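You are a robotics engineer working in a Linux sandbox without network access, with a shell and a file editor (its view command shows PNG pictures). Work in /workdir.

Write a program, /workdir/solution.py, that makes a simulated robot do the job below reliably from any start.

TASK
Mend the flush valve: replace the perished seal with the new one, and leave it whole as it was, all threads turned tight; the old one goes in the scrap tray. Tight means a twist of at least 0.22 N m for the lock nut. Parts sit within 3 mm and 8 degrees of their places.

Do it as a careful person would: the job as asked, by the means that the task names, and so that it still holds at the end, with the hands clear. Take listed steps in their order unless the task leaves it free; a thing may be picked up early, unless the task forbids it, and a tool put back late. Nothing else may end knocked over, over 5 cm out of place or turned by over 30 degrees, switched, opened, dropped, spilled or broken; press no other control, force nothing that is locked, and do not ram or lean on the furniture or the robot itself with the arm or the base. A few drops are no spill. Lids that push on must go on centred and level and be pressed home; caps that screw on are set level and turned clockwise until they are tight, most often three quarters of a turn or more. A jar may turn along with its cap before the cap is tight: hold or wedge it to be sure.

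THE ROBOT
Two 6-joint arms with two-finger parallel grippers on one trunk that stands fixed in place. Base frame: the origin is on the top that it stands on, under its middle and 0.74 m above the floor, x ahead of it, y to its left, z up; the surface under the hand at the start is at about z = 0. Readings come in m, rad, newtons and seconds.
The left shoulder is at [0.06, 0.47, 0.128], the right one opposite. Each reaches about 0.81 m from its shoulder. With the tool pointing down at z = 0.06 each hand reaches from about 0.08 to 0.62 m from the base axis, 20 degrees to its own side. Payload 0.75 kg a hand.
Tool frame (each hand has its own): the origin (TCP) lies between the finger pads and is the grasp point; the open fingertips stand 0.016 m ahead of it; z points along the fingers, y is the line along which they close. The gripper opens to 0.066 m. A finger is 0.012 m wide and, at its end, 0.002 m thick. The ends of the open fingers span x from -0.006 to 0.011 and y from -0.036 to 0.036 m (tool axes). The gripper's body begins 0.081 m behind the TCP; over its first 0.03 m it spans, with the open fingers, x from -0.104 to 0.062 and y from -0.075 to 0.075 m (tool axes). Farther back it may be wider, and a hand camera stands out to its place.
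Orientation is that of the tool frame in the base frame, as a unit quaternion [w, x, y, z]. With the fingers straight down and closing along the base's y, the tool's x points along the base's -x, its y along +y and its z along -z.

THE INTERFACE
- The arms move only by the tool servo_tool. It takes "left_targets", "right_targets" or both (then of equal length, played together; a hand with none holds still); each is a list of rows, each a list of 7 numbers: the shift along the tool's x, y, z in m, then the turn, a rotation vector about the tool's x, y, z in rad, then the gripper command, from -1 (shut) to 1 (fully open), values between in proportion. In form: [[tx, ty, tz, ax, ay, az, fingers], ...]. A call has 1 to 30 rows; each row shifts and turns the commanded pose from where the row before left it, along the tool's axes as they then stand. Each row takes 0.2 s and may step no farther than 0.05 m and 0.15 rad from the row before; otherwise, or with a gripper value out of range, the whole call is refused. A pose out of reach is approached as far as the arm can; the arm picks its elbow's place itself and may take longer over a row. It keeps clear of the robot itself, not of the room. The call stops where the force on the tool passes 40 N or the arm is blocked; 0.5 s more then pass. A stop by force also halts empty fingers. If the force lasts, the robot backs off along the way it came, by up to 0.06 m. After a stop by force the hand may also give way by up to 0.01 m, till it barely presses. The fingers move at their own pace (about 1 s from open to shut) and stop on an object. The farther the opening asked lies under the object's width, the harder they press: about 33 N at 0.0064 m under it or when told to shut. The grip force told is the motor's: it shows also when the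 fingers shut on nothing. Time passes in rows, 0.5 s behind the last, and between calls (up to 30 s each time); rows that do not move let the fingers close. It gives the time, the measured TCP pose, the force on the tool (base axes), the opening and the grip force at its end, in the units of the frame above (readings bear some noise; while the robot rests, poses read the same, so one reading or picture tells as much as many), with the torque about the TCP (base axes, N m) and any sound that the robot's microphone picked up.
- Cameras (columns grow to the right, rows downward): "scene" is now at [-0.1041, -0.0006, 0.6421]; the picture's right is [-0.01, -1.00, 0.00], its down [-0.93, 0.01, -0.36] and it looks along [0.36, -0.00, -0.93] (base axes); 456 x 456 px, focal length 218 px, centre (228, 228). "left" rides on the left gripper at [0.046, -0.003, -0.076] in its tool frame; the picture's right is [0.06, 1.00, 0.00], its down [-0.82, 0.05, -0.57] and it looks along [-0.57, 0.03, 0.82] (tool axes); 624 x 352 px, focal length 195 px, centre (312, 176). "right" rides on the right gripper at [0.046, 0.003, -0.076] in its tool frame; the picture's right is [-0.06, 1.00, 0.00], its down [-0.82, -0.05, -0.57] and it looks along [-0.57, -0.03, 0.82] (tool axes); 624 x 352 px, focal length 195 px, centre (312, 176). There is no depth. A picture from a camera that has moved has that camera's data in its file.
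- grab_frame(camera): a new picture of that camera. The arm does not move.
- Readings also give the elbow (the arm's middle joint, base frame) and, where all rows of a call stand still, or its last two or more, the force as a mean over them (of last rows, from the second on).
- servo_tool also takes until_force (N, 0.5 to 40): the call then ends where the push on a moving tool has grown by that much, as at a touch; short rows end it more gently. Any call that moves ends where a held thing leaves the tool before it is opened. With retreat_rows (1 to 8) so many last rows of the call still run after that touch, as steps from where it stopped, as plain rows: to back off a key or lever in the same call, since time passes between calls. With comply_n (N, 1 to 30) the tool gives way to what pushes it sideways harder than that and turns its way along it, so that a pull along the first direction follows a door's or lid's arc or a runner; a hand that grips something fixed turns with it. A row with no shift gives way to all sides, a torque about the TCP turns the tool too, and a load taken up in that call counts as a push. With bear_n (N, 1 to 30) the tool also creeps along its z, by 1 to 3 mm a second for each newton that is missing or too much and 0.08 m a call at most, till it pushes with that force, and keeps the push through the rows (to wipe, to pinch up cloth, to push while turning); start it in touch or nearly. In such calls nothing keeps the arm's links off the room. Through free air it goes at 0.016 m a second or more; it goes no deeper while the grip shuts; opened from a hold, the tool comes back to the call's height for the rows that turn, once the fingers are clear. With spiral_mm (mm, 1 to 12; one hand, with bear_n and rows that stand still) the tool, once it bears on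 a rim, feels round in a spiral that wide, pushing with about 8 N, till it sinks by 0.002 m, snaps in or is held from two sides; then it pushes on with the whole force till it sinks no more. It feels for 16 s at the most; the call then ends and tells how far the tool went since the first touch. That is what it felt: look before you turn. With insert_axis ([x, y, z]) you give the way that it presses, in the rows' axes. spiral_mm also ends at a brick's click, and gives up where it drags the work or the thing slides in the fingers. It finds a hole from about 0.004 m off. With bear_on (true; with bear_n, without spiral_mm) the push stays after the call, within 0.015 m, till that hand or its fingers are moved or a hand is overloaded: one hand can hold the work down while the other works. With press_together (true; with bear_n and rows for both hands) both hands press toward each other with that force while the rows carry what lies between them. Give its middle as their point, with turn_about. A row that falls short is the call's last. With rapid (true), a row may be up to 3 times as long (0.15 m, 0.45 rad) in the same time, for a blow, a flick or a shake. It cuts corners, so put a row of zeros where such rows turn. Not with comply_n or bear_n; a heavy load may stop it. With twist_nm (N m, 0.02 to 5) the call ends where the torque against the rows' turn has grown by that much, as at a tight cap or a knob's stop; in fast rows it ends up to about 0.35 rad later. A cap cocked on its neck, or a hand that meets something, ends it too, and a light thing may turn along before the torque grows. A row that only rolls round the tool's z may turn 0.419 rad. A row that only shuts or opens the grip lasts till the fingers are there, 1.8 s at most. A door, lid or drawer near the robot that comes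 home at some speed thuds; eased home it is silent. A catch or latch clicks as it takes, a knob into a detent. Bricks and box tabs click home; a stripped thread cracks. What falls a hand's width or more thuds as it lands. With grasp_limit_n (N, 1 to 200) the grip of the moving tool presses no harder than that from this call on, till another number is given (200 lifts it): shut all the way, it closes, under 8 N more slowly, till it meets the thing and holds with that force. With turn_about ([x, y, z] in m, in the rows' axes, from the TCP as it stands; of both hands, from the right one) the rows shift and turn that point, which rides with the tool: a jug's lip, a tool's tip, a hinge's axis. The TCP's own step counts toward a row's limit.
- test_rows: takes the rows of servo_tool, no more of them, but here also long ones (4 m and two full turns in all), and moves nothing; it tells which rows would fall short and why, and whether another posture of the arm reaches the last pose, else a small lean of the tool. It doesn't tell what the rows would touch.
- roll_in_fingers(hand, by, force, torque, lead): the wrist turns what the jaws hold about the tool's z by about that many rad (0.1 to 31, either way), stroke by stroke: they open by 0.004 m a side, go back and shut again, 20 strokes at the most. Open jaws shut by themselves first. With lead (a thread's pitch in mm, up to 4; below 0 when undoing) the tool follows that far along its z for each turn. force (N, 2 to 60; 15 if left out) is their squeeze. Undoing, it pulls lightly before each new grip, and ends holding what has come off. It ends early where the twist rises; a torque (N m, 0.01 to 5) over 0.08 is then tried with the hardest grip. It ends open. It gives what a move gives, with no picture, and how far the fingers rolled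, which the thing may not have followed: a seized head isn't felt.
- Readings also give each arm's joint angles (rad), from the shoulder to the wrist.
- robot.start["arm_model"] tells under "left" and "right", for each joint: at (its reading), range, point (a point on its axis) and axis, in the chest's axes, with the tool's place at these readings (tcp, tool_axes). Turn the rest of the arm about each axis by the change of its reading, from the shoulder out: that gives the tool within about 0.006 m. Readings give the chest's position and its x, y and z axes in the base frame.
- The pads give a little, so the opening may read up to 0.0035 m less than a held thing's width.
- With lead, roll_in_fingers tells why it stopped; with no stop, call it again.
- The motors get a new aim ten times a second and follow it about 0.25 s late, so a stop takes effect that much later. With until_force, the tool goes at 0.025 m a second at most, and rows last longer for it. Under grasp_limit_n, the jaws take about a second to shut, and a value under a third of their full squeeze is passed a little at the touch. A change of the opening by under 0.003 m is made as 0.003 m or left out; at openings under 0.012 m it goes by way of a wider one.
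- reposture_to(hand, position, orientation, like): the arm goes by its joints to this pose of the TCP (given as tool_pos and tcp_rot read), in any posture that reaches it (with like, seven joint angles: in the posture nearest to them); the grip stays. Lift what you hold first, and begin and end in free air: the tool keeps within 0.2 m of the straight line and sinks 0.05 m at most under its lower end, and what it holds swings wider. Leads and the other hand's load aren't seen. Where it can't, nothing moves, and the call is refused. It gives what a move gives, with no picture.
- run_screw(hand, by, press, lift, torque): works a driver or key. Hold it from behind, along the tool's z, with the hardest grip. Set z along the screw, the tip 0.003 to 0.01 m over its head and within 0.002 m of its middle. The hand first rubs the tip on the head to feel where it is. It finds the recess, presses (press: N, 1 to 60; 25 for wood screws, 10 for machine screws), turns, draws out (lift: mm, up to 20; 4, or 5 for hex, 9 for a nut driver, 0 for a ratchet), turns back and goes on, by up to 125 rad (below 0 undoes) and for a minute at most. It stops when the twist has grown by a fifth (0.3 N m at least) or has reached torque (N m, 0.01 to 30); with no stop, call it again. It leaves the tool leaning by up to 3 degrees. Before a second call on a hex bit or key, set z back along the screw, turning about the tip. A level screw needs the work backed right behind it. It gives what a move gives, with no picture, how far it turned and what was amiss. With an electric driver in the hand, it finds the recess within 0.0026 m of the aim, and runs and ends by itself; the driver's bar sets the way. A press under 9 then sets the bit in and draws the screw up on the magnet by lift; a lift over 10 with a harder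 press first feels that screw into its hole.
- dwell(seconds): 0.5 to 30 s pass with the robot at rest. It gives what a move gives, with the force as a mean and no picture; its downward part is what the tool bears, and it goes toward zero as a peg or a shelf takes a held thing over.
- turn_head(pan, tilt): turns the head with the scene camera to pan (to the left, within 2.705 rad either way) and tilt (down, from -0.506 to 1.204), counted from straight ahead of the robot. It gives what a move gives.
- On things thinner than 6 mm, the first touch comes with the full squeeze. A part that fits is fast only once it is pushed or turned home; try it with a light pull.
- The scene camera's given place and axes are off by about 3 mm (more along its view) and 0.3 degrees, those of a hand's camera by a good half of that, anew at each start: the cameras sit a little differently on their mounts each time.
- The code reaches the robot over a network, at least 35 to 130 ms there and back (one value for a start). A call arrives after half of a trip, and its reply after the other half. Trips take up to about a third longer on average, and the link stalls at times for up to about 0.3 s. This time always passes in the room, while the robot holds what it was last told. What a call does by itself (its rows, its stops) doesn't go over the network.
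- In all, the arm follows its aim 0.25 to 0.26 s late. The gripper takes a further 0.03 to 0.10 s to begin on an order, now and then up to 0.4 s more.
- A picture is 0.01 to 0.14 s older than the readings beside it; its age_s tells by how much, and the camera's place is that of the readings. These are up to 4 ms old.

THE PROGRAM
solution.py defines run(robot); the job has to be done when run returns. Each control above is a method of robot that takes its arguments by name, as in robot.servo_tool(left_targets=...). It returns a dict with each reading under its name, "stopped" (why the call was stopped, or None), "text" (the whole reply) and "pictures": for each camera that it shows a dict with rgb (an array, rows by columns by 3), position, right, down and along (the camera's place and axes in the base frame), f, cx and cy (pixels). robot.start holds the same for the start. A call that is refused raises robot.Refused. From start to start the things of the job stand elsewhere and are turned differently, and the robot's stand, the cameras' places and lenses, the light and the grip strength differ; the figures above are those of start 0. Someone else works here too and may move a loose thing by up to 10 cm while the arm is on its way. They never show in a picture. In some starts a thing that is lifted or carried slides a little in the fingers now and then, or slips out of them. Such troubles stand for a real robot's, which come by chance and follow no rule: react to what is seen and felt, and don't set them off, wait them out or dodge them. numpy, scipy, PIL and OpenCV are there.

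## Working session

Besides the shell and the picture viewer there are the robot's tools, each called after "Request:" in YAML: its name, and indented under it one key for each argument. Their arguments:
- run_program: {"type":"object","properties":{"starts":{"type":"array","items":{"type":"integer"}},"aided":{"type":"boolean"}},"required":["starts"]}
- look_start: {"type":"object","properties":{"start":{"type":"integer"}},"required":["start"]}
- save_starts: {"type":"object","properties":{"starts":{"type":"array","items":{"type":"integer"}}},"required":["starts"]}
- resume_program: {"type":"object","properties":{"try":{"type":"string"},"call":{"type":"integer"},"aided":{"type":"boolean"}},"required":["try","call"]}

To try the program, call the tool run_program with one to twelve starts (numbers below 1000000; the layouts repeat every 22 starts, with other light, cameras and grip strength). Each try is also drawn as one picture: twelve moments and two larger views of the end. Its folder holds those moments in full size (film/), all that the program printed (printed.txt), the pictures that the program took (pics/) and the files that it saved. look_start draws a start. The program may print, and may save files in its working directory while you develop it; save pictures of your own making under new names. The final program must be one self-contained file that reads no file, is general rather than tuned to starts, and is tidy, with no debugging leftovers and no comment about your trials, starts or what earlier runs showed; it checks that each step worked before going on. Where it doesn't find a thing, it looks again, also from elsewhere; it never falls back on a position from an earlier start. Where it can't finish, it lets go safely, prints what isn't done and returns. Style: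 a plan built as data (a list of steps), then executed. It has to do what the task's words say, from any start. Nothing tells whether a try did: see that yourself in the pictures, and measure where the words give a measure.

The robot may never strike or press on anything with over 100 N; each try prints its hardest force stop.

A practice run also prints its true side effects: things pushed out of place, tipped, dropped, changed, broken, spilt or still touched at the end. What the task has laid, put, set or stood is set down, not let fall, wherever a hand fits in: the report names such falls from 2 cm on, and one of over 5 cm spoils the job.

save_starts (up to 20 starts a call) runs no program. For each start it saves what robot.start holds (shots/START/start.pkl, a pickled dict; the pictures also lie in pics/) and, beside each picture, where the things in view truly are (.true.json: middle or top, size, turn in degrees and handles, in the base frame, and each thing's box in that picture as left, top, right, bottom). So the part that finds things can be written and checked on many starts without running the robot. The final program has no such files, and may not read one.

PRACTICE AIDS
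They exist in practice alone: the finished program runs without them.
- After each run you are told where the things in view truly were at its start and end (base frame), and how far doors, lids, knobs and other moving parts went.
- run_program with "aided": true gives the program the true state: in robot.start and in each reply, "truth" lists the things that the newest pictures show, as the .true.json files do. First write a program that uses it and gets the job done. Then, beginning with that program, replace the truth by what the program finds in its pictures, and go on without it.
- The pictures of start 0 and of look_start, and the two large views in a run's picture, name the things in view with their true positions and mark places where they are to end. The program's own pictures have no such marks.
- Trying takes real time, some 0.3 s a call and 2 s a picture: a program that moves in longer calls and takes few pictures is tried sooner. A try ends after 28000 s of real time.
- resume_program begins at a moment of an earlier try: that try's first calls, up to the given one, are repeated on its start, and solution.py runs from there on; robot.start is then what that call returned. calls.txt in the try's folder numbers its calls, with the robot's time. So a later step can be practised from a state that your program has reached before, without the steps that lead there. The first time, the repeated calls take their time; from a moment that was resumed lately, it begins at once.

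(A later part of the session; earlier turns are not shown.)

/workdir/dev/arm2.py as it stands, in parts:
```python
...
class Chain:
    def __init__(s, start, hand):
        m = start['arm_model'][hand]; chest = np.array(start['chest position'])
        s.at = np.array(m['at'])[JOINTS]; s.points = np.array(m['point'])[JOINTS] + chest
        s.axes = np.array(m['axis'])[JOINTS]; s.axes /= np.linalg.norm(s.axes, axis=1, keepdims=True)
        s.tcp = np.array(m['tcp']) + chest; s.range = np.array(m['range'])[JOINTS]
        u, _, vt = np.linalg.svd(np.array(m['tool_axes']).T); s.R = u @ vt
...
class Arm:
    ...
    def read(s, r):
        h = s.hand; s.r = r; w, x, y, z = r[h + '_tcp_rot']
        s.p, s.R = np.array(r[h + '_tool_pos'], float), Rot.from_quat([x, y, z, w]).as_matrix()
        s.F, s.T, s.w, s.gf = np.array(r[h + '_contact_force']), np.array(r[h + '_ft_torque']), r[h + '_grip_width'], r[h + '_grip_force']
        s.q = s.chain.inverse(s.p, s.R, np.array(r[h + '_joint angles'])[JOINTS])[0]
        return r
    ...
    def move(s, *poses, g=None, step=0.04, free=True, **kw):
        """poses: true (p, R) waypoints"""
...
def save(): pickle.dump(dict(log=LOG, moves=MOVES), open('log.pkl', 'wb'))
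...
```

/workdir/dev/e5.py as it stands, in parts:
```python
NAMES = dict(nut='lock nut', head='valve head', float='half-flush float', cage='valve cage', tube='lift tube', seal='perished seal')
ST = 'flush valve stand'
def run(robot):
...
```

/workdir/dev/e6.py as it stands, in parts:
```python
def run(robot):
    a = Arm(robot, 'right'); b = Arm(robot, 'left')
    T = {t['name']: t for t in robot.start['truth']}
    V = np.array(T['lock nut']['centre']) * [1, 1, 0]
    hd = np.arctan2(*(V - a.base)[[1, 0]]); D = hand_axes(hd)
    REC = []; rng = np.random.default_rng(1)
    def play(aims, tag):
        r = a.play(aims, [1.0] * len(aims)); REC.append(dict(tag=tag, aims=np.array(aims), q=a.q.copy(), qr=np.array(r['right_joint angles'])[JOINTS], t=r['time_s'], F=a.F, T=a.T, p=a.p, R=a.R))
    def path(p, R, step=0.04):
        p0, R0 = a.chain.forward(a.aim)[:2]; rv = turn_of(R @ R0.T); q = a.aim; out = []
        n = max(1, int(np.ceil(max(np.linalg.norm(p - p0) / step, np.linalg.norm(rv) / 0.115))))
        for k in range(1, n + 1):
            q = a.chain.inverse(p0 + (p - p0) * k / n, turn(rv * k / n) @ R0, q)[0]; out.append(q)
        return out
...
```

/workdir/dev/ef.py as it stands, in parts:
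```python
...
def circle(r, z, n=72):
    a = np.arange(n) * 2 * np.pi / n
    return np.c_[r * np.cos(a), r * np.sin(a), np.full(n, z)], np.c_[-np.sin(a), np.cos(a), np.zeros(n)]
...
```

View /tmp/a.png

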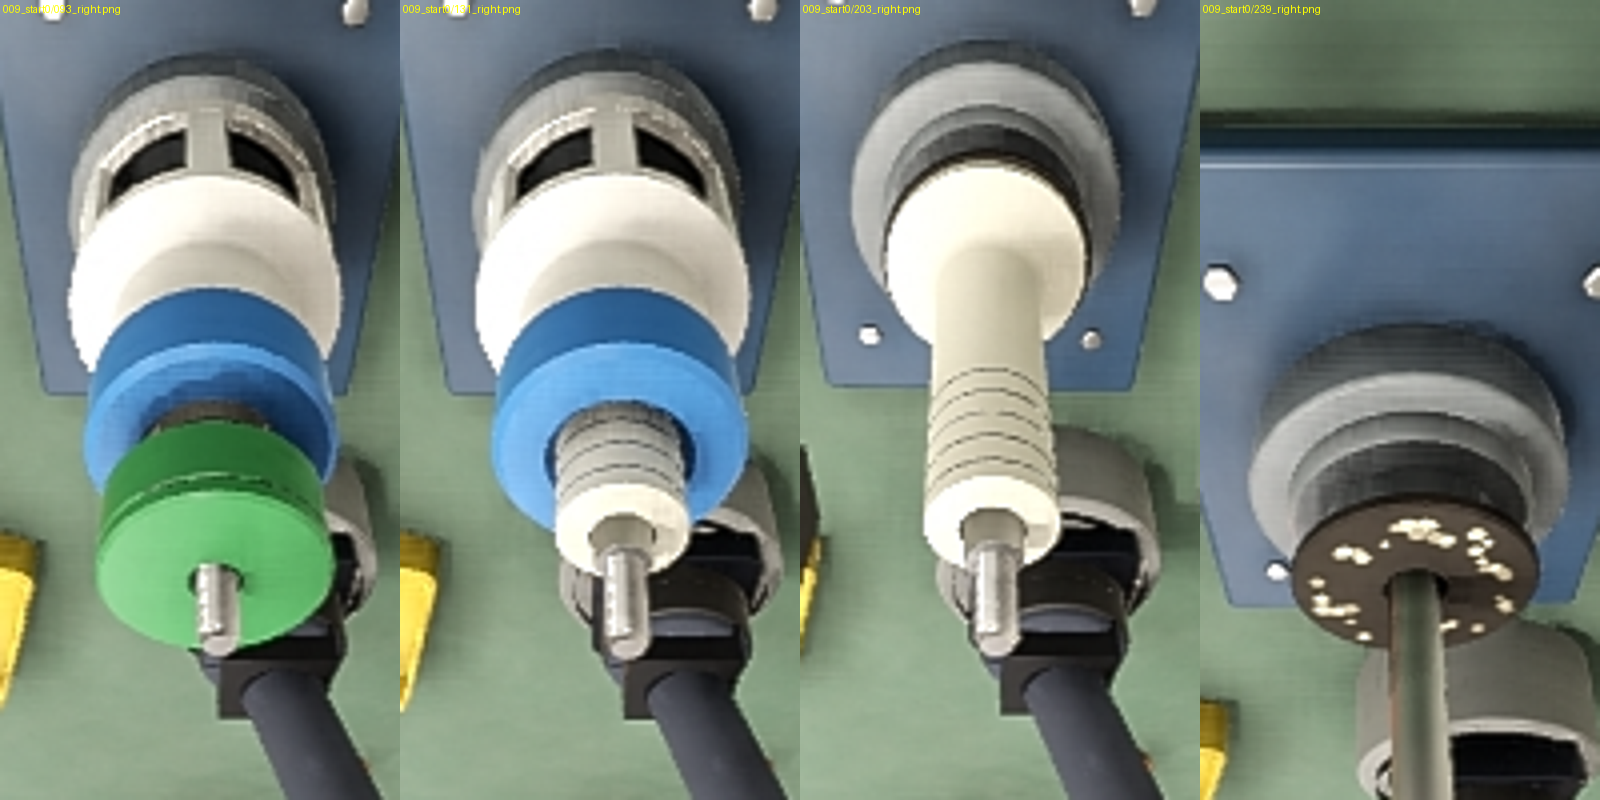

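View /tmp/b.png

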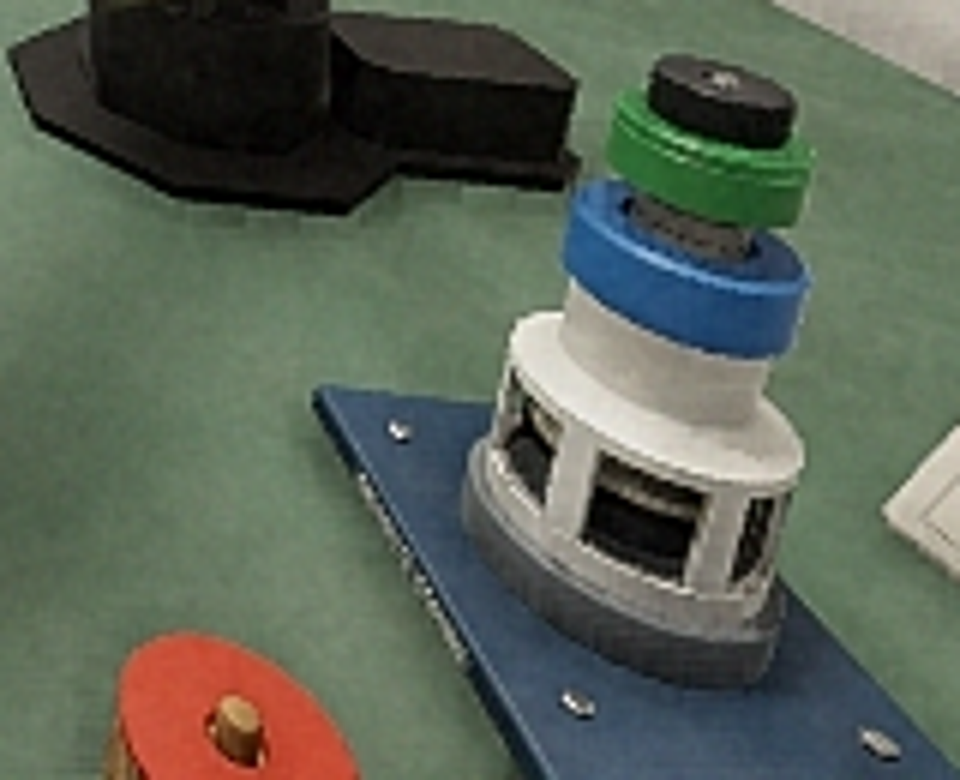

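```bash
mkdir -p /workdir/src; cd /workdir; cat > src/a_head.py <<'E'
"""Mends a flush valve: strips it down, swaps the seal, builds it up again and tightens the nut.

Everything is located by fitting the outlines of the known parts to the camera pictures. The
same fits teach a Kalman filter how far each arm truly is from its joint readings.
"""
import cv2
import numpy as np
from scipy.linalg import block_diag
from scipy.ndimage import gaussian_filter1d
from scipy.spatial.transform import Rotation

cv2.setNumThreads(1)
MM = 1e-3
DEG = np.pi / 180
UP = np.array([0.0, 0.0, 1.0])


# ---------------------------------------------------------------- geometry

def turn(vector):
    return cv2.Rodrigues(np.asarray(vector, float))[0]


def turn_of(matrix):
    return Rotation.from_matrix(matrix).as_rotvec()


def norm(vector):
    return float(np.linalg.norm(vector))


def flat(point):
    return np.array([point[0], point[1], 0.0])


def bearing(vector):
    return float(np.arctan2(vector[1], vector[0]))


def wrap(angle):
    return (angle + np.pi) % (2 * np.pi) - np.pi


def cross_matrix(v):
    return np.array([[0, -v[2], v[1]], [v[2], 0, -v[0]], [-v[1], v[0], 0]])


def lever(arm):
    """Carries a small (shift, turn) about one point over to the point that lies `arm` from it."""
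    return np.block([[np.eye(3), -cross_matrix(arm)], [np.zeros((3, 3)), np.eye(3)]])


def spread(shift, rise, tilt, spin):
    """Covariance of a pose from its sideways, upward, tilting and spinning deviations."""
    return np.diag(np.array([shift, shift, rise, tilt, tilt, spin]) ** 2) + 1e-12 * np.eye(6)


class Pose:
    """A place p with axes R."""

    def __init__(self, p=(0, 0, 0), R=None):
        self.p = np.array(p, float)
        self.R = np.eye(3) if R is None else np.array(R, float)

    def __matmul__(self, other):
        return Pose(self.p + self.R @ other.p, self.R @ other.R)

    def __add__(self, shift):
        return Pose(self.p + shift, self.R)

    def inverse(self):
        return Pose(-self.R.T @ self.p, self.R.T)

    def carry(self, points):
        return points @ self.R.T + self.p

    def nudged(self, delta):
        return Pose(self.p + delta[:3], turn(delta[3:]) @ self.R)

    def minus(self, other):
        return np.r_[self.p - other.p, turn_of(self.R @ other.R.T)]

    def lean(self):
        return float(np.arccos(np.clip(self.R[2, 2], -1, 1)))


def hand_axes(heading, tilt=0.0):
    """Fingers down, the camera side facing away from `heading`; a tilt leans that side upward."""
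    return turn([0, 0, heading]) @ turn([0, tilt, 0]) @ np.diag([-1.0, 1.0, -1.0])

E
cat > src/b_shapes.py <<'E'

# ---------------------------------------------------------------- the things of the job

class Shape:
    """A turned part, in mm above its foot: drums (r, low, high) and plain rims (r, height)."""

    def __init__(self, drums, rims=(), lines=(), play=0.0):
        self.drums = np.array(drums, float).reshape(-1, 3) * MM
        self.rims = np.array(rims, float).reshape(-1, 2) * MM
        self.lines = np.array(lines, float).reshape(-1, 2, 3) * MM
        self.play = play * MM

    def edges(self, eye):
        """The outline from `eye`, as a list of (points, tangents)."""
        found = [stroke(a, b) for a, b in self.lines] + [arc(r, z) for r, z in self.rims]
        toward, distance = bearing(eye), norm(eye[:2])
        for r, low, high in self.drums:
            half = np.arccos(min(r / max(distance, 1e-6), 1.0))
            found.append(arc(r, high, toward + half, toward + 2 * np.pi - half))
            found.append(arc(r, low, toward - half, toward + half))
            for side in (toward - half, toward + half):
                edge = r * np.array([np.cos(side), np.sin(side), 0])
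                found.append(stroke(edge + low * UP, edge + high * UP, 0 if half == 0 else None))
        return found


def arc(r, z, first=0.0, last=2 * np.pi):
    count = int((last - first) * (4 + 250 * r))
    a = first + (last - first) * (np.arange(count) + 0.5) / max(count, 1)
    return np.c_[r * np.cos(a), r * np.sin(a), z + 0 * a], np.c_[-np.sin(a), np.cos(a), 0 * a]


def stroke(a, b, count=None):
    count = int(norm(b - a) / 0.004) if count is None else count
    along = np.linspace(0, 1, count + 2)[1:-1, None]
    return a + along * (b - a), np.tile((b - a) / norm(b - a), (count, 1))


def rectangle(x, y, z, cut):
    return ([[(s * x, cut - y, z), (s * x, y - cut, z)] for s in (-1, 1)]
            + [[(cut - x, s * y, z), (x - cut, s * y, z)] for s in (-1, 1)])


E
cat > src/b2_dims.py <<'E'
SHAPES = {
    'stand': Shape([(40, 9.5, 33), (6, 56, 165), (4, 167, 187)], lines=rectangle(60, 75, 9.0, 5)),
    'old seal': Shape([(29, 0, 4.5)], [(7, 4.5)], play=0.6),
    'new seal': Shape([(29, 0, 4.5)], [(7, 4.5)], play=0.6),
    'tube': Shape([(27, 0, 4), (13.5, 4, 99)], [(7, 100)], play=0.6),
    'cage': Shape([(35.5, 0, 46), (24, 56, 79)], [(15, 80)], play=0.7),
    'float': Shape([(28, 2, 22)], [(15, 23)], play=1.0),
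    'head': Shape([(23, 1, 19)], [(5, 20)], play=0.6),
    'nut': Shape([(16, 0.5, 13.5)], [(4.4, 14)], play=0.1),
}
SEATS = {'stand': 0.0, 'old seal': 0.0563, 'new seal': 0.0563, 'tube': 0.0608, 'cage': 0.034, 'float': 0.114,
         'head': 0.153, 'nut': 0.173}
E
cat > src/c_fit.py <<'E'


# ---------------------------------------------------------------- fitting outlines to a picture

class View:
    """A picture, the pose of its camera and the pixels that something nearer covers."""

    def __init__(self, picture, camera):
        lab = cv2.cvtColor(picture['rgb'].astype(np.float32) / 255, cv2.COLOR_RGB2Lab)
        self.lab = cv2.GaussianBlur(lab, (0, 0), 0.6)
        self.rgb = picture['rgb']
        self.f = picture['f']
        self.centre = np.array([picture['cx'], picture['cy']]) - 0.5
        self.camera = camera
        self.covered = np.zeros(lab.shape[:2], np.uint8)

    def depth(self, points):
        return (points - self.camera.p) @ self.camera.R[:, 2]

    def pixels(self, points):
        c = (points - self.camera.p) @ self.camera.R
        return c[..., :2] / np.maximum(c[..., 2:], 1e-3) * self.f + self.centre

    def cover(self, points, margin=3):
        """Marks the convex hull of these points as hiding what lies behind."""
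        hull = cv2.convexHull(np.clip(self.pixels(points), -5000, 5000).round().astype(np.int32))
        cv2.fillConvexPoly(self.covered, hull, 1)
        cv2.polylines(self.covered, [hull], True, 1, 2 * margin)

    def cover_part(self, shape, pose):
        for r, low, high in shape.drums:
            self.cover(pose.carry(np.vstack([arc(r, low)[0], arc(r, high)[0]])))

    def shows(self, points):
        uv = self.pixels(points)
        height, width = self.covered.shape
        inside = (self.depth(points) > 0.02) & (uv > 3).all(-1) & (uv < (width - 4, height - 4)).all(-1)
        u, v = uv[inside].round().astype(int).T
        inside[inside] = self.covered[v, u] == 0
        return inside

    def sample(self, uv):
        uv = uv.astype(np.float32)
        return cv2.remap(self.lab, uv[..., 0], uv[..., 1], cv2.INTER_CUBIC, borderMode=cv2.BORDER_REPLICATE)


def camera_pose(picture):
    u, _, vt = np.linalg.svd(np.array([picture['right'], picture['down'], picture['along']], float).T)
    return Pose(picture['position'], u @ vt)


def behind(points, eye, drums, skin=0.0007):
    """Which points lie within or behind one of these drums, which share the z axis."""
    ray = eye - points
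    rise = np.where(abs(ray[:, 2]) < 1e-9, 1e-9, ray[:, 2])
    nearest = -(points[:, :2] * ray[:, :2]).sum(1) / np.maximum((ray[:, :2] ** 2).sum(1), 1e-12)
    hidden = np.zeros(len(points), bool)
    for r, low, high in drums:
        a, b = (low - points[:, 2]) / rise, (high - skin - points[:, 2]) / rise
        first, last = np.maximum(np.minimum(a, b), 0), np.minimum(np.maximum(a, b), 1)
        closest = points[:, :2] + np.clip(nearest, first, last)[:, None] * ray[:, :2]
        hidden |= (first < last) & (np.linalg.norm(closest, axis=1) < r - skin)
    return hidden


class Outline:
    """The edge points that a view should show of a stack of (shape, height), and how they move."""

    def __init__(self, view, stack, pose):
        eye = pose.R.T @ (view.camera.p - pose.p)
        edges = [(points + z * UP, tangents, k) for k, (shape, z) in enumerate(stack)
                 for points, tangents in shape.edges(eye - z * UP)]
        local, tangents = (np.vstack([edge[i] for edge in edges]) for i in (0, 1))
        edge_of = np.repeat(np.arange(len(edges)), [len(edge[0]) for edge in edges])
        drums = np.vstack([shape.drums + (0, z, z) for shape, z in stack])
        points = pose.carry(local)
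        keep = view.shows(points) & ~behind(local, eye, drums)
        points, tangents = points[keep], tangents[keep] @ pose.R.T
        self.view, self.count, self.edge = view, len(points), edge_of[keep]
        self.piece = np.array([edge[2] for edge in edges])[self.edge]
        self.uv = view.pixels(points)
        along = view.pixels(points + 1e-4 * tangents) - self.uv
        self.along = along / (np.linalg.norm(along, axis=1, keepdims=True) + 1e-12)
        self.normal = self.along[:, ::-1] * (1, -1)
        slant = -(self.normal * (self.uv - view.centre)).sum(1) / view.f
        pull = np.c_[self.normal, slant] @ view.camera.R.T * (view.f / view.depth(points))[:, None]
        self.slope = np.c_[pull, np.cross(points - pose.p, pull)]

    def contrast(self, reach):
        """The colour gradient across each point, every half pixel out to `reach`."""
        offsets = np.arange(-reach - 1, reach + 1.01, 0.5)
        line = self.uv[:, None] + offsets[:, None] * self.normal[:, None]
        profile = sum(self.view.sample(line + k * self.along[:, None]) for k in (-1, 0, 1)) / 3
        return offsets[1:-1], np.linalg.norm(profile[:, 2:] - profile[:, :-2], axis=2)

    def candidates(self, reach):
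        """Offset and strength of the three strongest edges across each point."""
        offsets, g = self.contrast(reach)
        left, middle, right = g[:, :-2], g[:, 1:-1], g[:, 2:]
        strength = np.where((middle >= left) & (middle > right) & (middle > 2.5), middle, 0)
        places = offsets[1:-1] + 0.25 * (left - right) / np.minimum(left - 2 * middle + right, -1e-6)
        best = np.argsort(-strength, axis=1)[:, :3]
        return np.take_along_axis(places, best, 1), np.take_along_axis(strength, best, 1)


def rough_fit(view, stack, pose, prior):
    """A cross-entropy search, within the prior, for the pose that puts most points on edges."""
    outline = Outline(view, stack, pose)
    if outline.count < 12:
        return pose
    play = np.sqrt(((outline.slope @ prior) * outline.slope).sum(1))
    reach = int(np.clip(3 * np.percentile(play, 90), 4, 36))
    offsets, g = outline.contrast(reach)
    g = np.minimum(g, 12)
    weight = np.linalg.inv(prior)
    random = np.random.default_rng(0)
    mean, cov = np.zeros(6), prior
    for blur in (4, 3, 3, 2, 2, 1.5, 1):
        smooth = gaussian_filter1d(g, blur, axis=1)
        tries = random.multivariate_normal(mean, cov, 900, check_valid='ignore')
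        index = np.clip(((tries @ outline.slope.T - offsets[0]) * 2).round().astype(int), 0, len(offsets) - 1)
        score = smooth[np.arange(outline.count), index].mean(1) - 0.03 * ((tries @ weight) * tries).sum(1)
        elite = tries[np.argsort(-score)[:45]]
        mean, cov = elite.mean(0), np.cov(elite.T) * 1.3
    return pose.nudged(mean)


class Fit:
    """The pose of a stack in a view, given a guess and its covariance.

    Beside the pose it solves for each loose part's play and for a small bias of each edge, so
    that `cov` is honest. `support` is, for each piece, the share of its outline that was found.
    """

    def __init__(self, view, stack, guess, prior):
        self.pose, self.cov = rough_fit(view, stack, guess, prior), prior
        self.support, self.counts, self.overall = np.zeros(len(stack)), np.zeros(len(stack), int), 0.0
        for gate in (3.0, 2.0, 1.5):
            outline = Outline(view, stack, self.pose)
            if outline.count < 12:
                break
            self.improve(outline, stack, guess, prior, gate)
        self.delta = self.pose.minus(guess)

    def improve(self, outline, stack, guess, prior, gate):
        columns, deviations = [outline.slope], []
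        for k, (shape, _) in enumerate(stack):
            columns.append(outline.slope[:, :2] * (outline.piece == k)[:, None])
            deviations += [shape.play * (k > 0) + 1e-6] * 2
        edges = np.unique(outline.edge)
        slope = np.hstack(columns + [outline.edge[:, None] == edges])
        stiffness = block_diag(np.linalg.inv(prior), np.diag(1 / np.r_[deviations, np.full(len(edges), 0.3)] ** 2))
        spent = np.r_[self.pose.minus(guess), np.zeros(len(stiffness) - 6)]
        places, strengths = outline.candidates(gate + 2)
        rows, step = np.arange(outline.count), np.zeros(len(stiffness))
        for _ in range(6):
            misses = places - (slope @ step)[:, None]
            pick = np.argmax(np.sqrt(strengths) * np.exp(-2 * np.minimum(abs(misses) / gate, 5) ** 2), 1)
            miss, strength = misses[rows, pick], strengths[rows, pick]
            weight = np.minimum(strength / 10, 1) * np.maximum(1 - (miss / gate) ** 2, 0) ** 2 / 0.5 ** 2
            cov = np.linalg.inv(slope.T @ (slope * weight[:, None]) + stiffness)
            step = step + cov @ (slope.T @ (weight * miss) - stiffness @ (spent + step))
        found = (abs(miss) < 1) & (strength > 0)
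        self.pose, self.cov, self.overall = self.pose.nudged(step[:6]), cov[:6, :6], found.mean()
        self.shifts = step[6:6 + 2 * len(stack)].reshape(-1, 2)
        self.counts = np.bincount(outline.piece, minlength=len(stack))
        self.support = np.bincount(outline.piece, found, len(stack)) / np.maximum(self.counts, 1)
        self.debug = (outline, miss + (slope @ step) - outline.slope @ step[:6], strength, found, step)
E
cat > dev/h.py <<'E'
# offline helpers
import pickle, glob, json, sys, os, time
for f in ('a_head', 'b_shapes', 'b2_dims', 'c_fit'): exec(open('/workdir/src/%s.py' % f).read())
np.set_printoptions(precision=2, suppress=True, linewidth=220)
def tile(ims, cols, path):
    h, w = max(i.shape[0] for i in ims), max(i.shape[1] for i in ims)
    W = np.zeros((h * ((len(ims) + cols - 1) // cols), w * cols, 3), np.uint8)
    for k, i in enumerate(ims): W[(k // cols) * h:(k // cols) * h + i.shape[0], (k % cols) * w:(k % cols) * w + i.shape[1]] = i
    cv2.imwrite(path, W[..., ::-1])
def draw(view, fits, sc=3, crop=None, text=''):
    im = cv2.resize(view.rgb, None, fx=sc, fy=sc, interpolation=cv2.INTER_CUBIC)
    m = cv2.resize(view.covered, None, fx=sc, fy=sc, interpolation=cv2.INTER_NEAREST)
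    im[cv2.morphologyEx(m, cv2.MORPH_GRADIENT, np.ones((2, 2))) > 0] = (255, 255, 0)
    for ft in fits:
        if not hasattr(ft, 'debug'): continue
        o, miss, st, found, step = ft.debug
        for (u, v), ok in zip(o.uv + o.normal * (o.slope @ step[:6])[:, None], found):
            cv2.circle(im, (int(round((u + .5) * sc - .5)), int(round((v + .5) * sc - .5))), 1, (255, 0, 255) if ok else (255, 0, 0) if 0 else (0, 255, 255), -1)
    if crop: im = im[crop[1] * sc:crop[3] * sc, crop[0] * sc:crop[2] * sc].copy()
    cv2.putText(im, text, (4, 14), cv2.FONT_HERSHEY_SIMPLEX, .5, (255, 255, 0), 1)
    return im
def load(run):
    L = pickle.load(open('/workdir/runs/%s/log.pkl' % run, 'rb'))['log']
    fs = [f for f in sorted(glob.glob('/workdir/runs/%s/pics/*.png' % run)) if not os.path.basename(f).startswith('000')]
    for e, f in zip(L, fs):
        e['file'] = f
        if 'rgb' not in e['pic']: e['pic']['rgb'] = cv2.imread(f)[..., ::-1].copy()
    return L
TN = {'nut': 'lock nut', 'head': 'valve head', 'float': 'half-flush float', 'cage': 'valve cage', 'tube': 'lift tube', 'old seal': 'perished seal', 'new seal': 'new seal', 'stand': 'flush valve stand', 'peg': 'seal peg', 'tray': 'scrap tray'}
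def tr(e, name):
    for t in e['truth']:
        if t['name'] == TN[name] and 'centre' in t: return t
FINGER_HULL = np.array([(9, 0, 16), (8, 3, 15), (-3, 0, 15), (-25, 6, -48), (8, 4, -25), (18, 23, -30), (20, 9, -54), (22, 45, -45), (-25, 45, -60)]) * MM
def cover_fingers(view, tool, w):
    for s in (-1, 1): view.cover(tool.carry((FINGER_HULL + [0, w / 2, 0]) * [1, s, 1]), 2)
E
cat > /tmp/t1.py <<'E'
exec(open('/workdir/dev/h.py').read())
ORDER = ['nut', 'head', 'float', 'cage', 'tube', 'old seal']
def frames(run):
    L = load(run); on = list(ORDER); out = []
    for e in L:
        tag = e['tag']
        if e['cam'] != 'right': continue
        k = tag.split()[0]; nm = tag.split()[1] if ' ' in tag else ''
        if k == 'lifted': on.remove(nm)
        e['on'] = list(on); e['held'] = nm if k in ('lifted', 'held') else None
        if k in ('fix', 'at', 'above', 'side', 'tilted', 'held', 'lifted'): out.append(e)
    return L, out
def view_of(e):
    tool = Pose(e['p'] + e['dp'], e['dR'] @ e['R']); v = View(e['pic'], tool @ Pose(e['pc'], e['Rc'])); cover_fingers(v, tool, e['w']); return v, tool
GRIP = dict(nut=.018, head=.020, float=.021, cage=.083, tube=.089)
def fit_frame(e, V):
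    v, tool = view_of(e); fits = []
    if e['held']:
        fh = Fit(v, [(SHAPES[e['held']], 0)], Pose(tool.p - GRIP[e['held']] * UP), spread(.003, .003, 2 * DEG, 0)) ; fits.append(fh)
        v.cover_part(SHAPES[e['held']], fh.pose)
    stack = [(SHAPES[n], SEATS[n]) for n in ['stand'] + e['on']]
    A = lever(V - tool.p); C = A @ spread(.003, .003, 1.2 * DEG, 1.2 * DEG) @ A.T
    fits.append(Fit(v, stack, Pose(V), C))
    return v, fits
if __name__ == '__main__':
    L, F = frames('009_start0'); V = np.array([.035, -.15, 0]); ims = []
    t0 = time.time()
    for e in F:
        v, fits = fit_frame(e, V); f = fits[-1]
        print('%-18s' % e['tag'], 'ov %.2f' % f.overall, f.support, 'sd', np.sqrt(np.diag(f.cov)) * 1e3, 'held', fits[0].support, '%.1f' % (fits[0].pose.lean() / DEG))
        ims.append(draw(v, fits, 3, (222, 0, 402, 220), e['tag']))
    print(time.time() - t0, len(F))
    tile([ims[i] for i in (0, 3, 6, 9, 13, 16)], 3, '/tmp/a.png'); tile([ims[i] for i in (20, 23, 27, 30, 33, 36)], 3, '/tmp/b.png')
E
python3 /tmp/t1.py
```

```text
fix                ov 0.95 [0.94 0.91 1.   0.96 0.95 0.   0.  ] sd [0.16 0.17 0.46 1.42 1.03 1.83] held [0.94 0.91 1.   0.96 0.95 0.   0.  ] 0.2
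at nut             ov 0.94 [0.92 0.94 0.94 0.93 1.   0.   0.  ] sd [0.14 0.16 0.31 1.47 0.88 1.81] held [0.92 0.94 0.94 0.93 1.   0.   0.  ] 0.5
lifted nut         ov 0.95 [0.93 0.97 0.96 0.98 0.   0.  ] sd [0.17 0.18 0.7  3.23 2.98 2.05] held [1.] 3.1
held nut 0.00      ov 0.96 [0.94 1.   0.93 0.98 0.   0.  ] sd [0.17 0.18 0.65 3.13 2.94 1.82] held [0.99] 1.2
held nut 0.03      ov 0.90 [0.92 1.   1.   0.43 0.   0.  ] sd [0.27 1.   0.63 5.53 1.49 2.62] held [0.97] 1.4
held nut 0.06      ov 0.98 [0.99 1.   0.94 0.97 0.   0.  ] sd [0.21 0.3  0.67 3.7  3.33 3.16] held [0.97] 1.2
above head         ov 0.97 [0.95 1.   0.96 1.   0.   0.  ] sd [0.17 0.16 0.54 1.71 1.08 1.77] held [0.95 1.   0.96 1.   0.   0.  ] 0.4
side head          ov 0.93 [0.97 0.97 0.97 0.83 0.   0.  ] sd [0.12 0.29 0.37 2.84 1.01 2.21] held [0.97 0.97 0.97 0.83 0.   0.  ] 1.0
at head            ov 0.95 [0.91 0.99 0.96 1.   0.   0.  ] sd [0.14 0.15 0.26 1.63 0.84 1.74] held [0.91 0.99 0.96 1.   0.   0.  ] 0.4
lifted head        ov 0.97 [0.94 0.98 1.   0.   0.  ] sd [0.17 0.2  0.88 4.58 4.03 2.13] held [0.91] 2.8
held head 0.00     ov 0.96 [0.95 0.98 0.97 1.   0.  ] sd [0.17 0.19 0.85 4.38 3.56 1.98] held [0.91] 2.5
held head 0.03     ov 0.94 [0.97 0.82 1.   1.   0.  ] sd [0.19 0.32 0.72 2.12 1.18 2.79] held [0.93] 2.5
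held head 0.06     ov 0.96 [0.97 0.89 1.   1.   0.  ] sd [0.2  0.31 0.78 2.24 1.33 3.23] held [0.95] 2.3
above float        ov 0.96 [0.94 0.98 0.97 0.96 0.  ] sd [0.16 0.17 0.57 1.69 1.04 1.79] held [0.94 0.98 0.97 0.96 0.  ] 0.3
side float         ov 0.93 [0.96 0.92 0.85 1.   0.  ] sd [0.13 0.29 0.41 2.82 0.9  2.18] held [0.96 0.92 0.85 1.   0.  ] 0.8
at float           ov 0.87 [0.81 0.91 0.99 0.81 0.  ] sd [0.12 0.15 0.14 1.49 0.75 2.65] held [0.81 0.91 0.99 0.81 0.  ] 0.4
lifted float       ov 0.90 [0.91 0.88 0.   0.  ] sd [0.18 0.2  1.08 4.58 4.54 2.65] held [0.99] 0.8
held float 0.00    ov 0.89 [0.92 0.86 0.   0.  ] sd [0.18 0.2  1.04 4.07 3.9  3.19] held [1.] 1.8
held float 0.03    ov 0.85 [0.97 0.71 0.89 0.  ] sd [0.17 0.3  0.81 2.04 1.06 3.26] held [1.] 0.8
held float 0.06    ov 0.87 [0.94 0.75 0.96 0.  ] sd [0.19 0.31 0.9  2.18 1.28 4.21] held [0.86] 2.9
above cage         ov 0.94 [0.95 0.93 0.91 0.  ] sd [0.16 0.16 0.6  1.64 1.01 1.75] held [0.95 0.93 0.91 0.  ] 0.5
at cage            ov 0.82 [0.78 0.87 0.8  0.  ] sd [0.1  0.15 0.13 1.61 0.69 1.82] held [0.78 0.87 0.8  0.  ] 0.5
lifted cage        ov 0.98 [0.98 0.   0.  ] sd [0.39 0.38 1.79 9.38 9.25 3.37] held [0.89] 0.9
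held cage 0.00     ov 0.96 [0.96 0.   0.  ] sd [0.39 0.39 1.81 9.38 9.23 3.38] held [0.89] 1.5
held cage 0.03     ov 0.99 [0.99 1.   1.  ] sd [0.23 0.3  1.52 5.28 6.32 6.56] held [0.86] 1.7
held cage 0.06     ov 0.96 [0.98 0.93 1.  ] sd [0.13 0.28 1.2  1.69 0.83 6.59] held [0.88] 1.6
above tube         ov 0.96 [0.97 0.94 0.93] sd [0.1  0.12 0.65 1.5  0.68 1.73] held [0.97 0.94 0.93] 0.2
side tube          ov 0.91 [0.95 0.87 0.88] sd [0.1  0.26 0.45 2.79 0.72 2.07] held [0.95 0.87 0.88] 0.1
at tube            ov 0.88 [0.91 0.8  0.98] sd [0.07 0.11 0.24 1.56 0.48 2.09] held [0.91 0.8  0.98] 0.2
lifted tube        ov 0.99 [1.   0.94] sd [0.24 0.23 1.49 7.3  7.   2.7 ] held [0.77] 1.8
held tube 0.00     ov 0.98 [1.   0.92] sd [0.23 0.23 1.42 7.18 6.97 2.59] held [0.81] 1.4
held tube 0.03     ov 0.96 [0.95 1.  ] sd [0.13 0.18 1.43 1.8  1.01 3.52] held [0.84] 2.0
held tube 0.06     ov 0.95 [0.95 0.97] sd [0.13 0.21 1.29 1.56 0.91 4.25] held [0.9] 1.9
above seal         ov 0.97 [0.96 0.98] sd [0.1  0.12 0.68 1.66 0.78 2.12] held [0.96 0.98] 1.4
side seal          ov 0.82 [0.91 0.58] sd [0.12 0.23 0.12 3.46 1.05 1.52] held [0.91 0.58] 1.6
tilted top         ov 0.96 [0.95 1.  ] sd [0.14 0.12 0.86 0.86 1.4  1.99] held [0.95 1.  ] 2.3
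tilted mid         ov 0.94 [0.92 1.  ] sd [0.1  0.09 0.41 0.62 1.21 1.64] held [0.92 1.  ] 0.9
tilted low         ov 0.89 [0.96 0.74] sd [0.11 0.06 0.3  0.56 1.68 1.25] held [0.96 0.74] 0.3
at seal            ov 0.81 [0.96 0.51] sd [0.11 0.07 0.23 0.68 1.96 1.21] held [0.96 0.51] 0.3
3.2026407718658447 39
```

View /tmp/a.png

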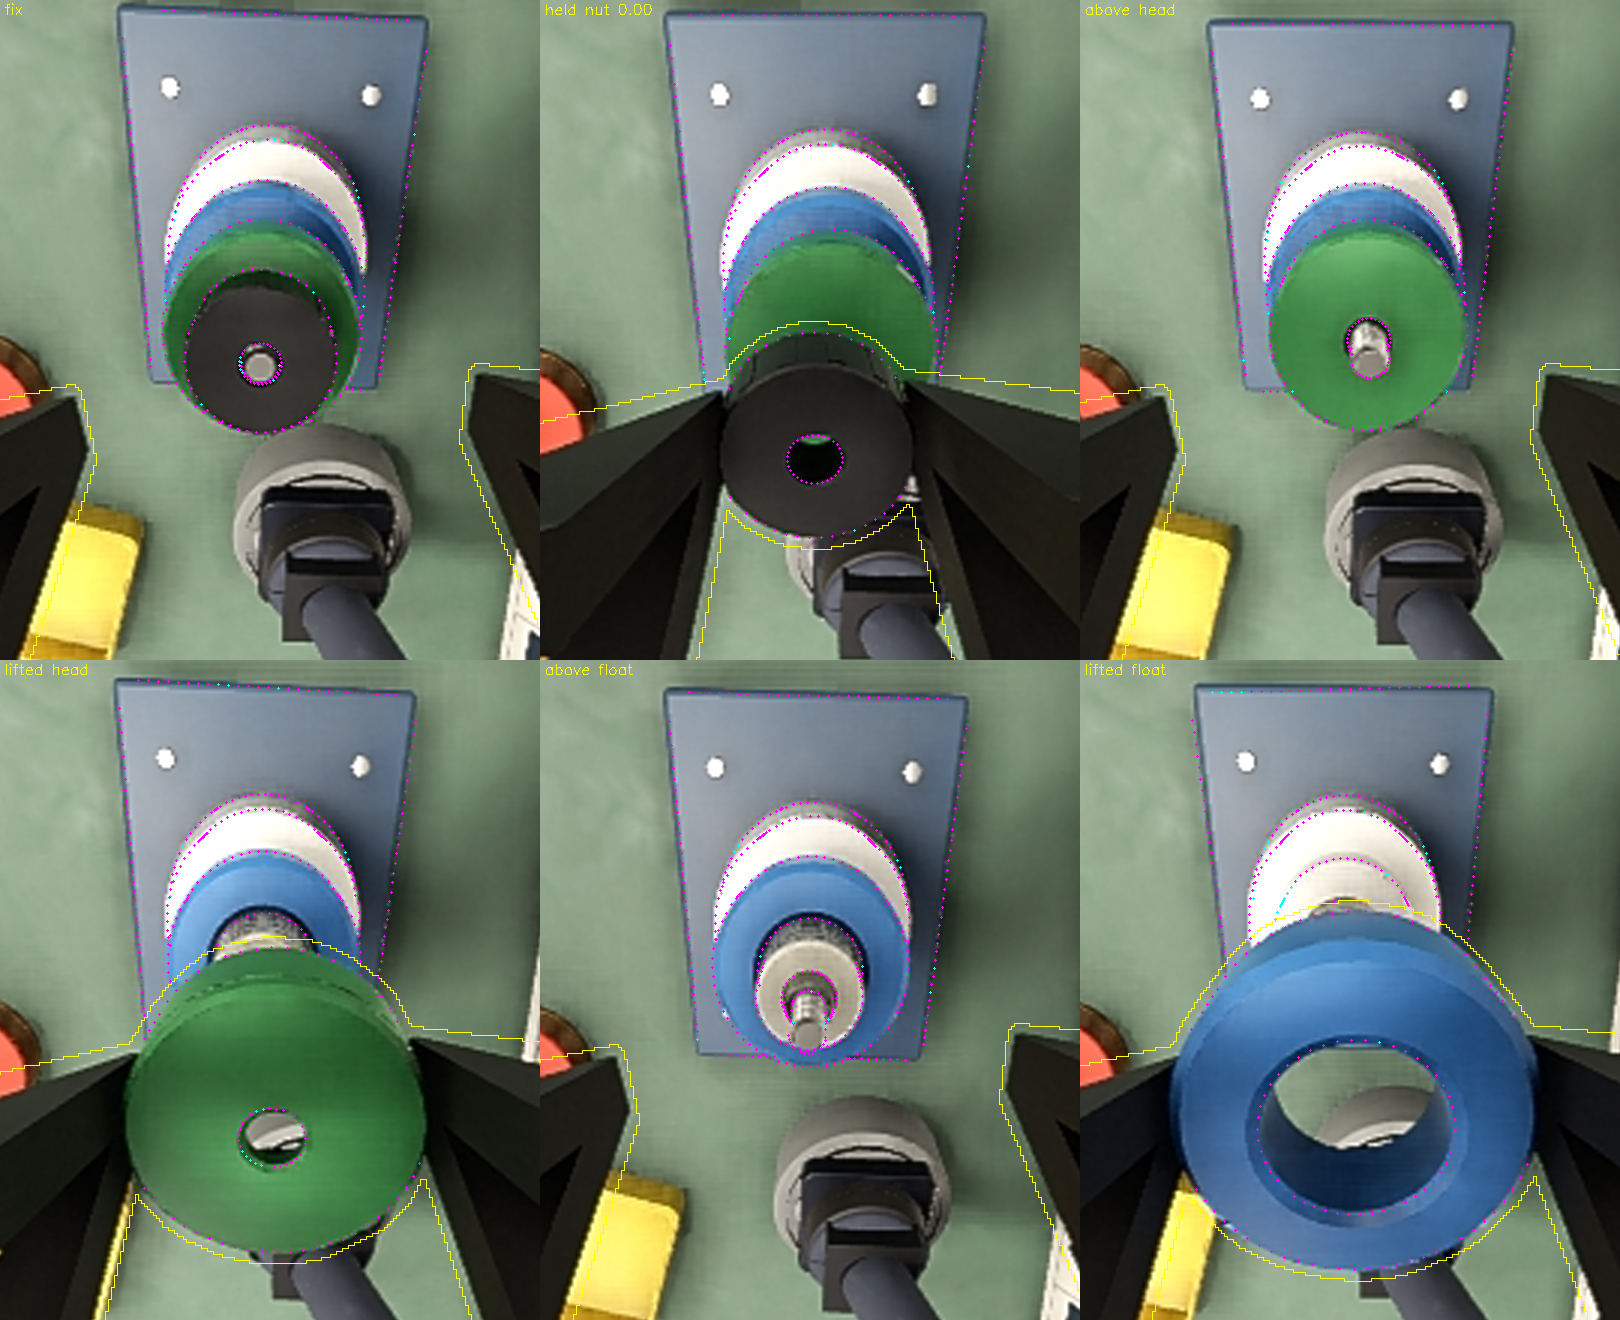

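View /tmp/b.png

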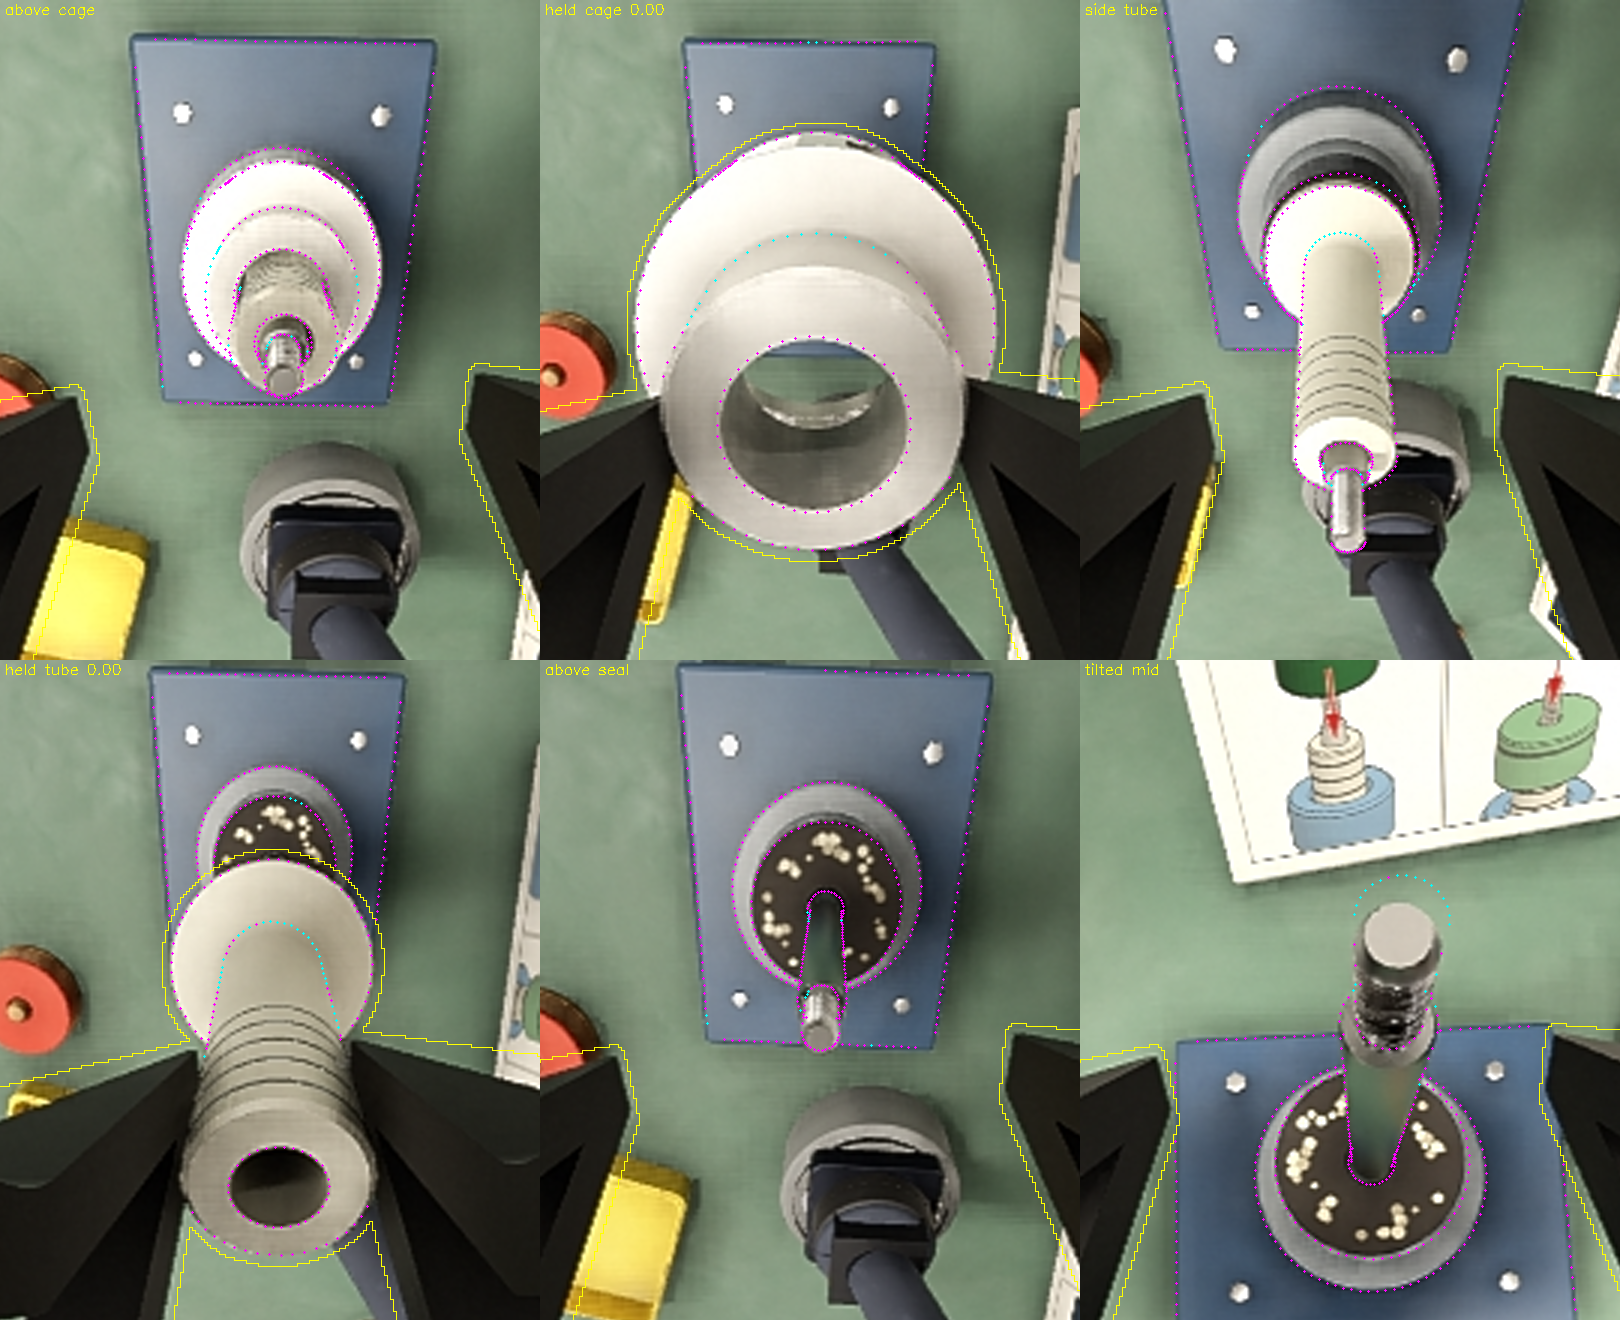

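```bash
cd /workdir; cat > /tmp/t2.py <<'E'
exec(open('/tmp/t1.py').read().split("if __name__")[0])
L, F = frames('009_start0'); V = np.array([.035, -.15, 0])
for e in F:
    if e['tag'] not in ('above tube', 'above seal', 'tilted mid', 'tilted low', 'side tube', 'at tube'): continue
    v, fits = fit_frame(e, V); f = fits[-1]
    n, lab, st, cen = cv2.connectedComponentsWithStats((v.lab[..., 0] > 66).astype(np.uint8))
    for k in range(1, n):
        if not 8 < st[k, 4] < 150: continue
        d = v.camera.R @ np.r_[(cen[k] - v.centre) / v.f, 1]; o = v.camera.p
        o, d = f.pose.R.T @ (o - f.pose.p), f.pose.R.T @ d
        P = o + d * (0.012 - o[2]) / d[2]
        if .03 < abs(P[0]) < .06 and .03 < abs(P[1]) < .07: print(e['tag'], P * 1e3, 'r', np.sqrt(st[k, 4] / np.pi) * v.depth(f.pose.carry(P)) / v.f * 1e3)
E
python3 /tmp/t2.py; python3 - <<'E'
from PIL import Image
import glob
P='/workdir/runs/009_start0/pics/'
ims=[Image.open(P+'245_right.png').crop((270,60,350,140)),Image.open(P+'209_right.png').crop((272,160,352,240)),Image.open(P+'143_right.png').crop((272,170,352,250)),Image.open(P+'105_right.png').crop((272,120,352,200)),
Image.open(P+'223_right.png').crop((170,60,250,140)),Image.open(P+'188_right.png').crop((180,45,260,125)),Image.open(P+'093_right.png').crop((175,80,255,160)),Image.open('/workdir/runs/011_start0/pics/131_left.png').crop((185,0,265,80))]
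W=Image.new('RGB',(1600,800))
for k,i in enumerate(ims): W.paste(i.resize((400,400),Image.BICUBIC),(k%4*400,k//4*400))
W.save('/tmp/a.png')
E
```

```text
above tube [-39.91 -50.66  12.  ] r 3.834453966048879
above tube [41.31 52.41 12.  ] r 3.9061106139756934
above tube [-39.89  51.48  12.  ] r 3.011105707354713
side tube [ 56.13 -61.11  12.  ] r 1.6820119599141954
side tube [ 41.28 -49.73  12.  ] r 4.079185702036856
side tube [-39.98 -49.91  12.  ] r 2.994939303299191
side tube [41.24 51.54 12.  ] r 3.4857209582606785
at tube [-40.34 -50.6   12.  ] r 3.7936270446079985
at tube [41.56 51.99 12.  ] r 3.5383761652397863
at tube [-39.23  50.84  12.  ] r 2.0149601185171226
above seal [ 42.22 -50.92  12.  ] r 4.3294536743088115
above seal [-40.21 -50.94  12.  ] r 3.4814900850798045
above seal [ 56.76 -40.12  12.  ] r 2.4362319243863895
above seal [41.9  51.96 12.  ] r 3.5455938132014526
above seal [-39.58  51.61  12.  ] r 2.9708735076334563
tilted mid [-41.17  50.82  12.  ] r 3.2228709205227077
tilted mid [-41.35 -50.34  12.  ] r 3.6236832866070388
tilted mid [40.05 50.5  12.  ] r 3.214612427924378
tilted mid [ 40.06 -50.01  12.  ] r 2.974063526947497
tilted low [-41.57  51.1   12.  ] r 3.3800191785027205
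tilted low [-41.49 -50.97  12.  ] r 3.3460753452320557
tilted low [40.28 51.13 12.  ] r 3.1466303758474767
tilted low [ 40.39 -50.65  12.  ] r 2.978193898813291
```

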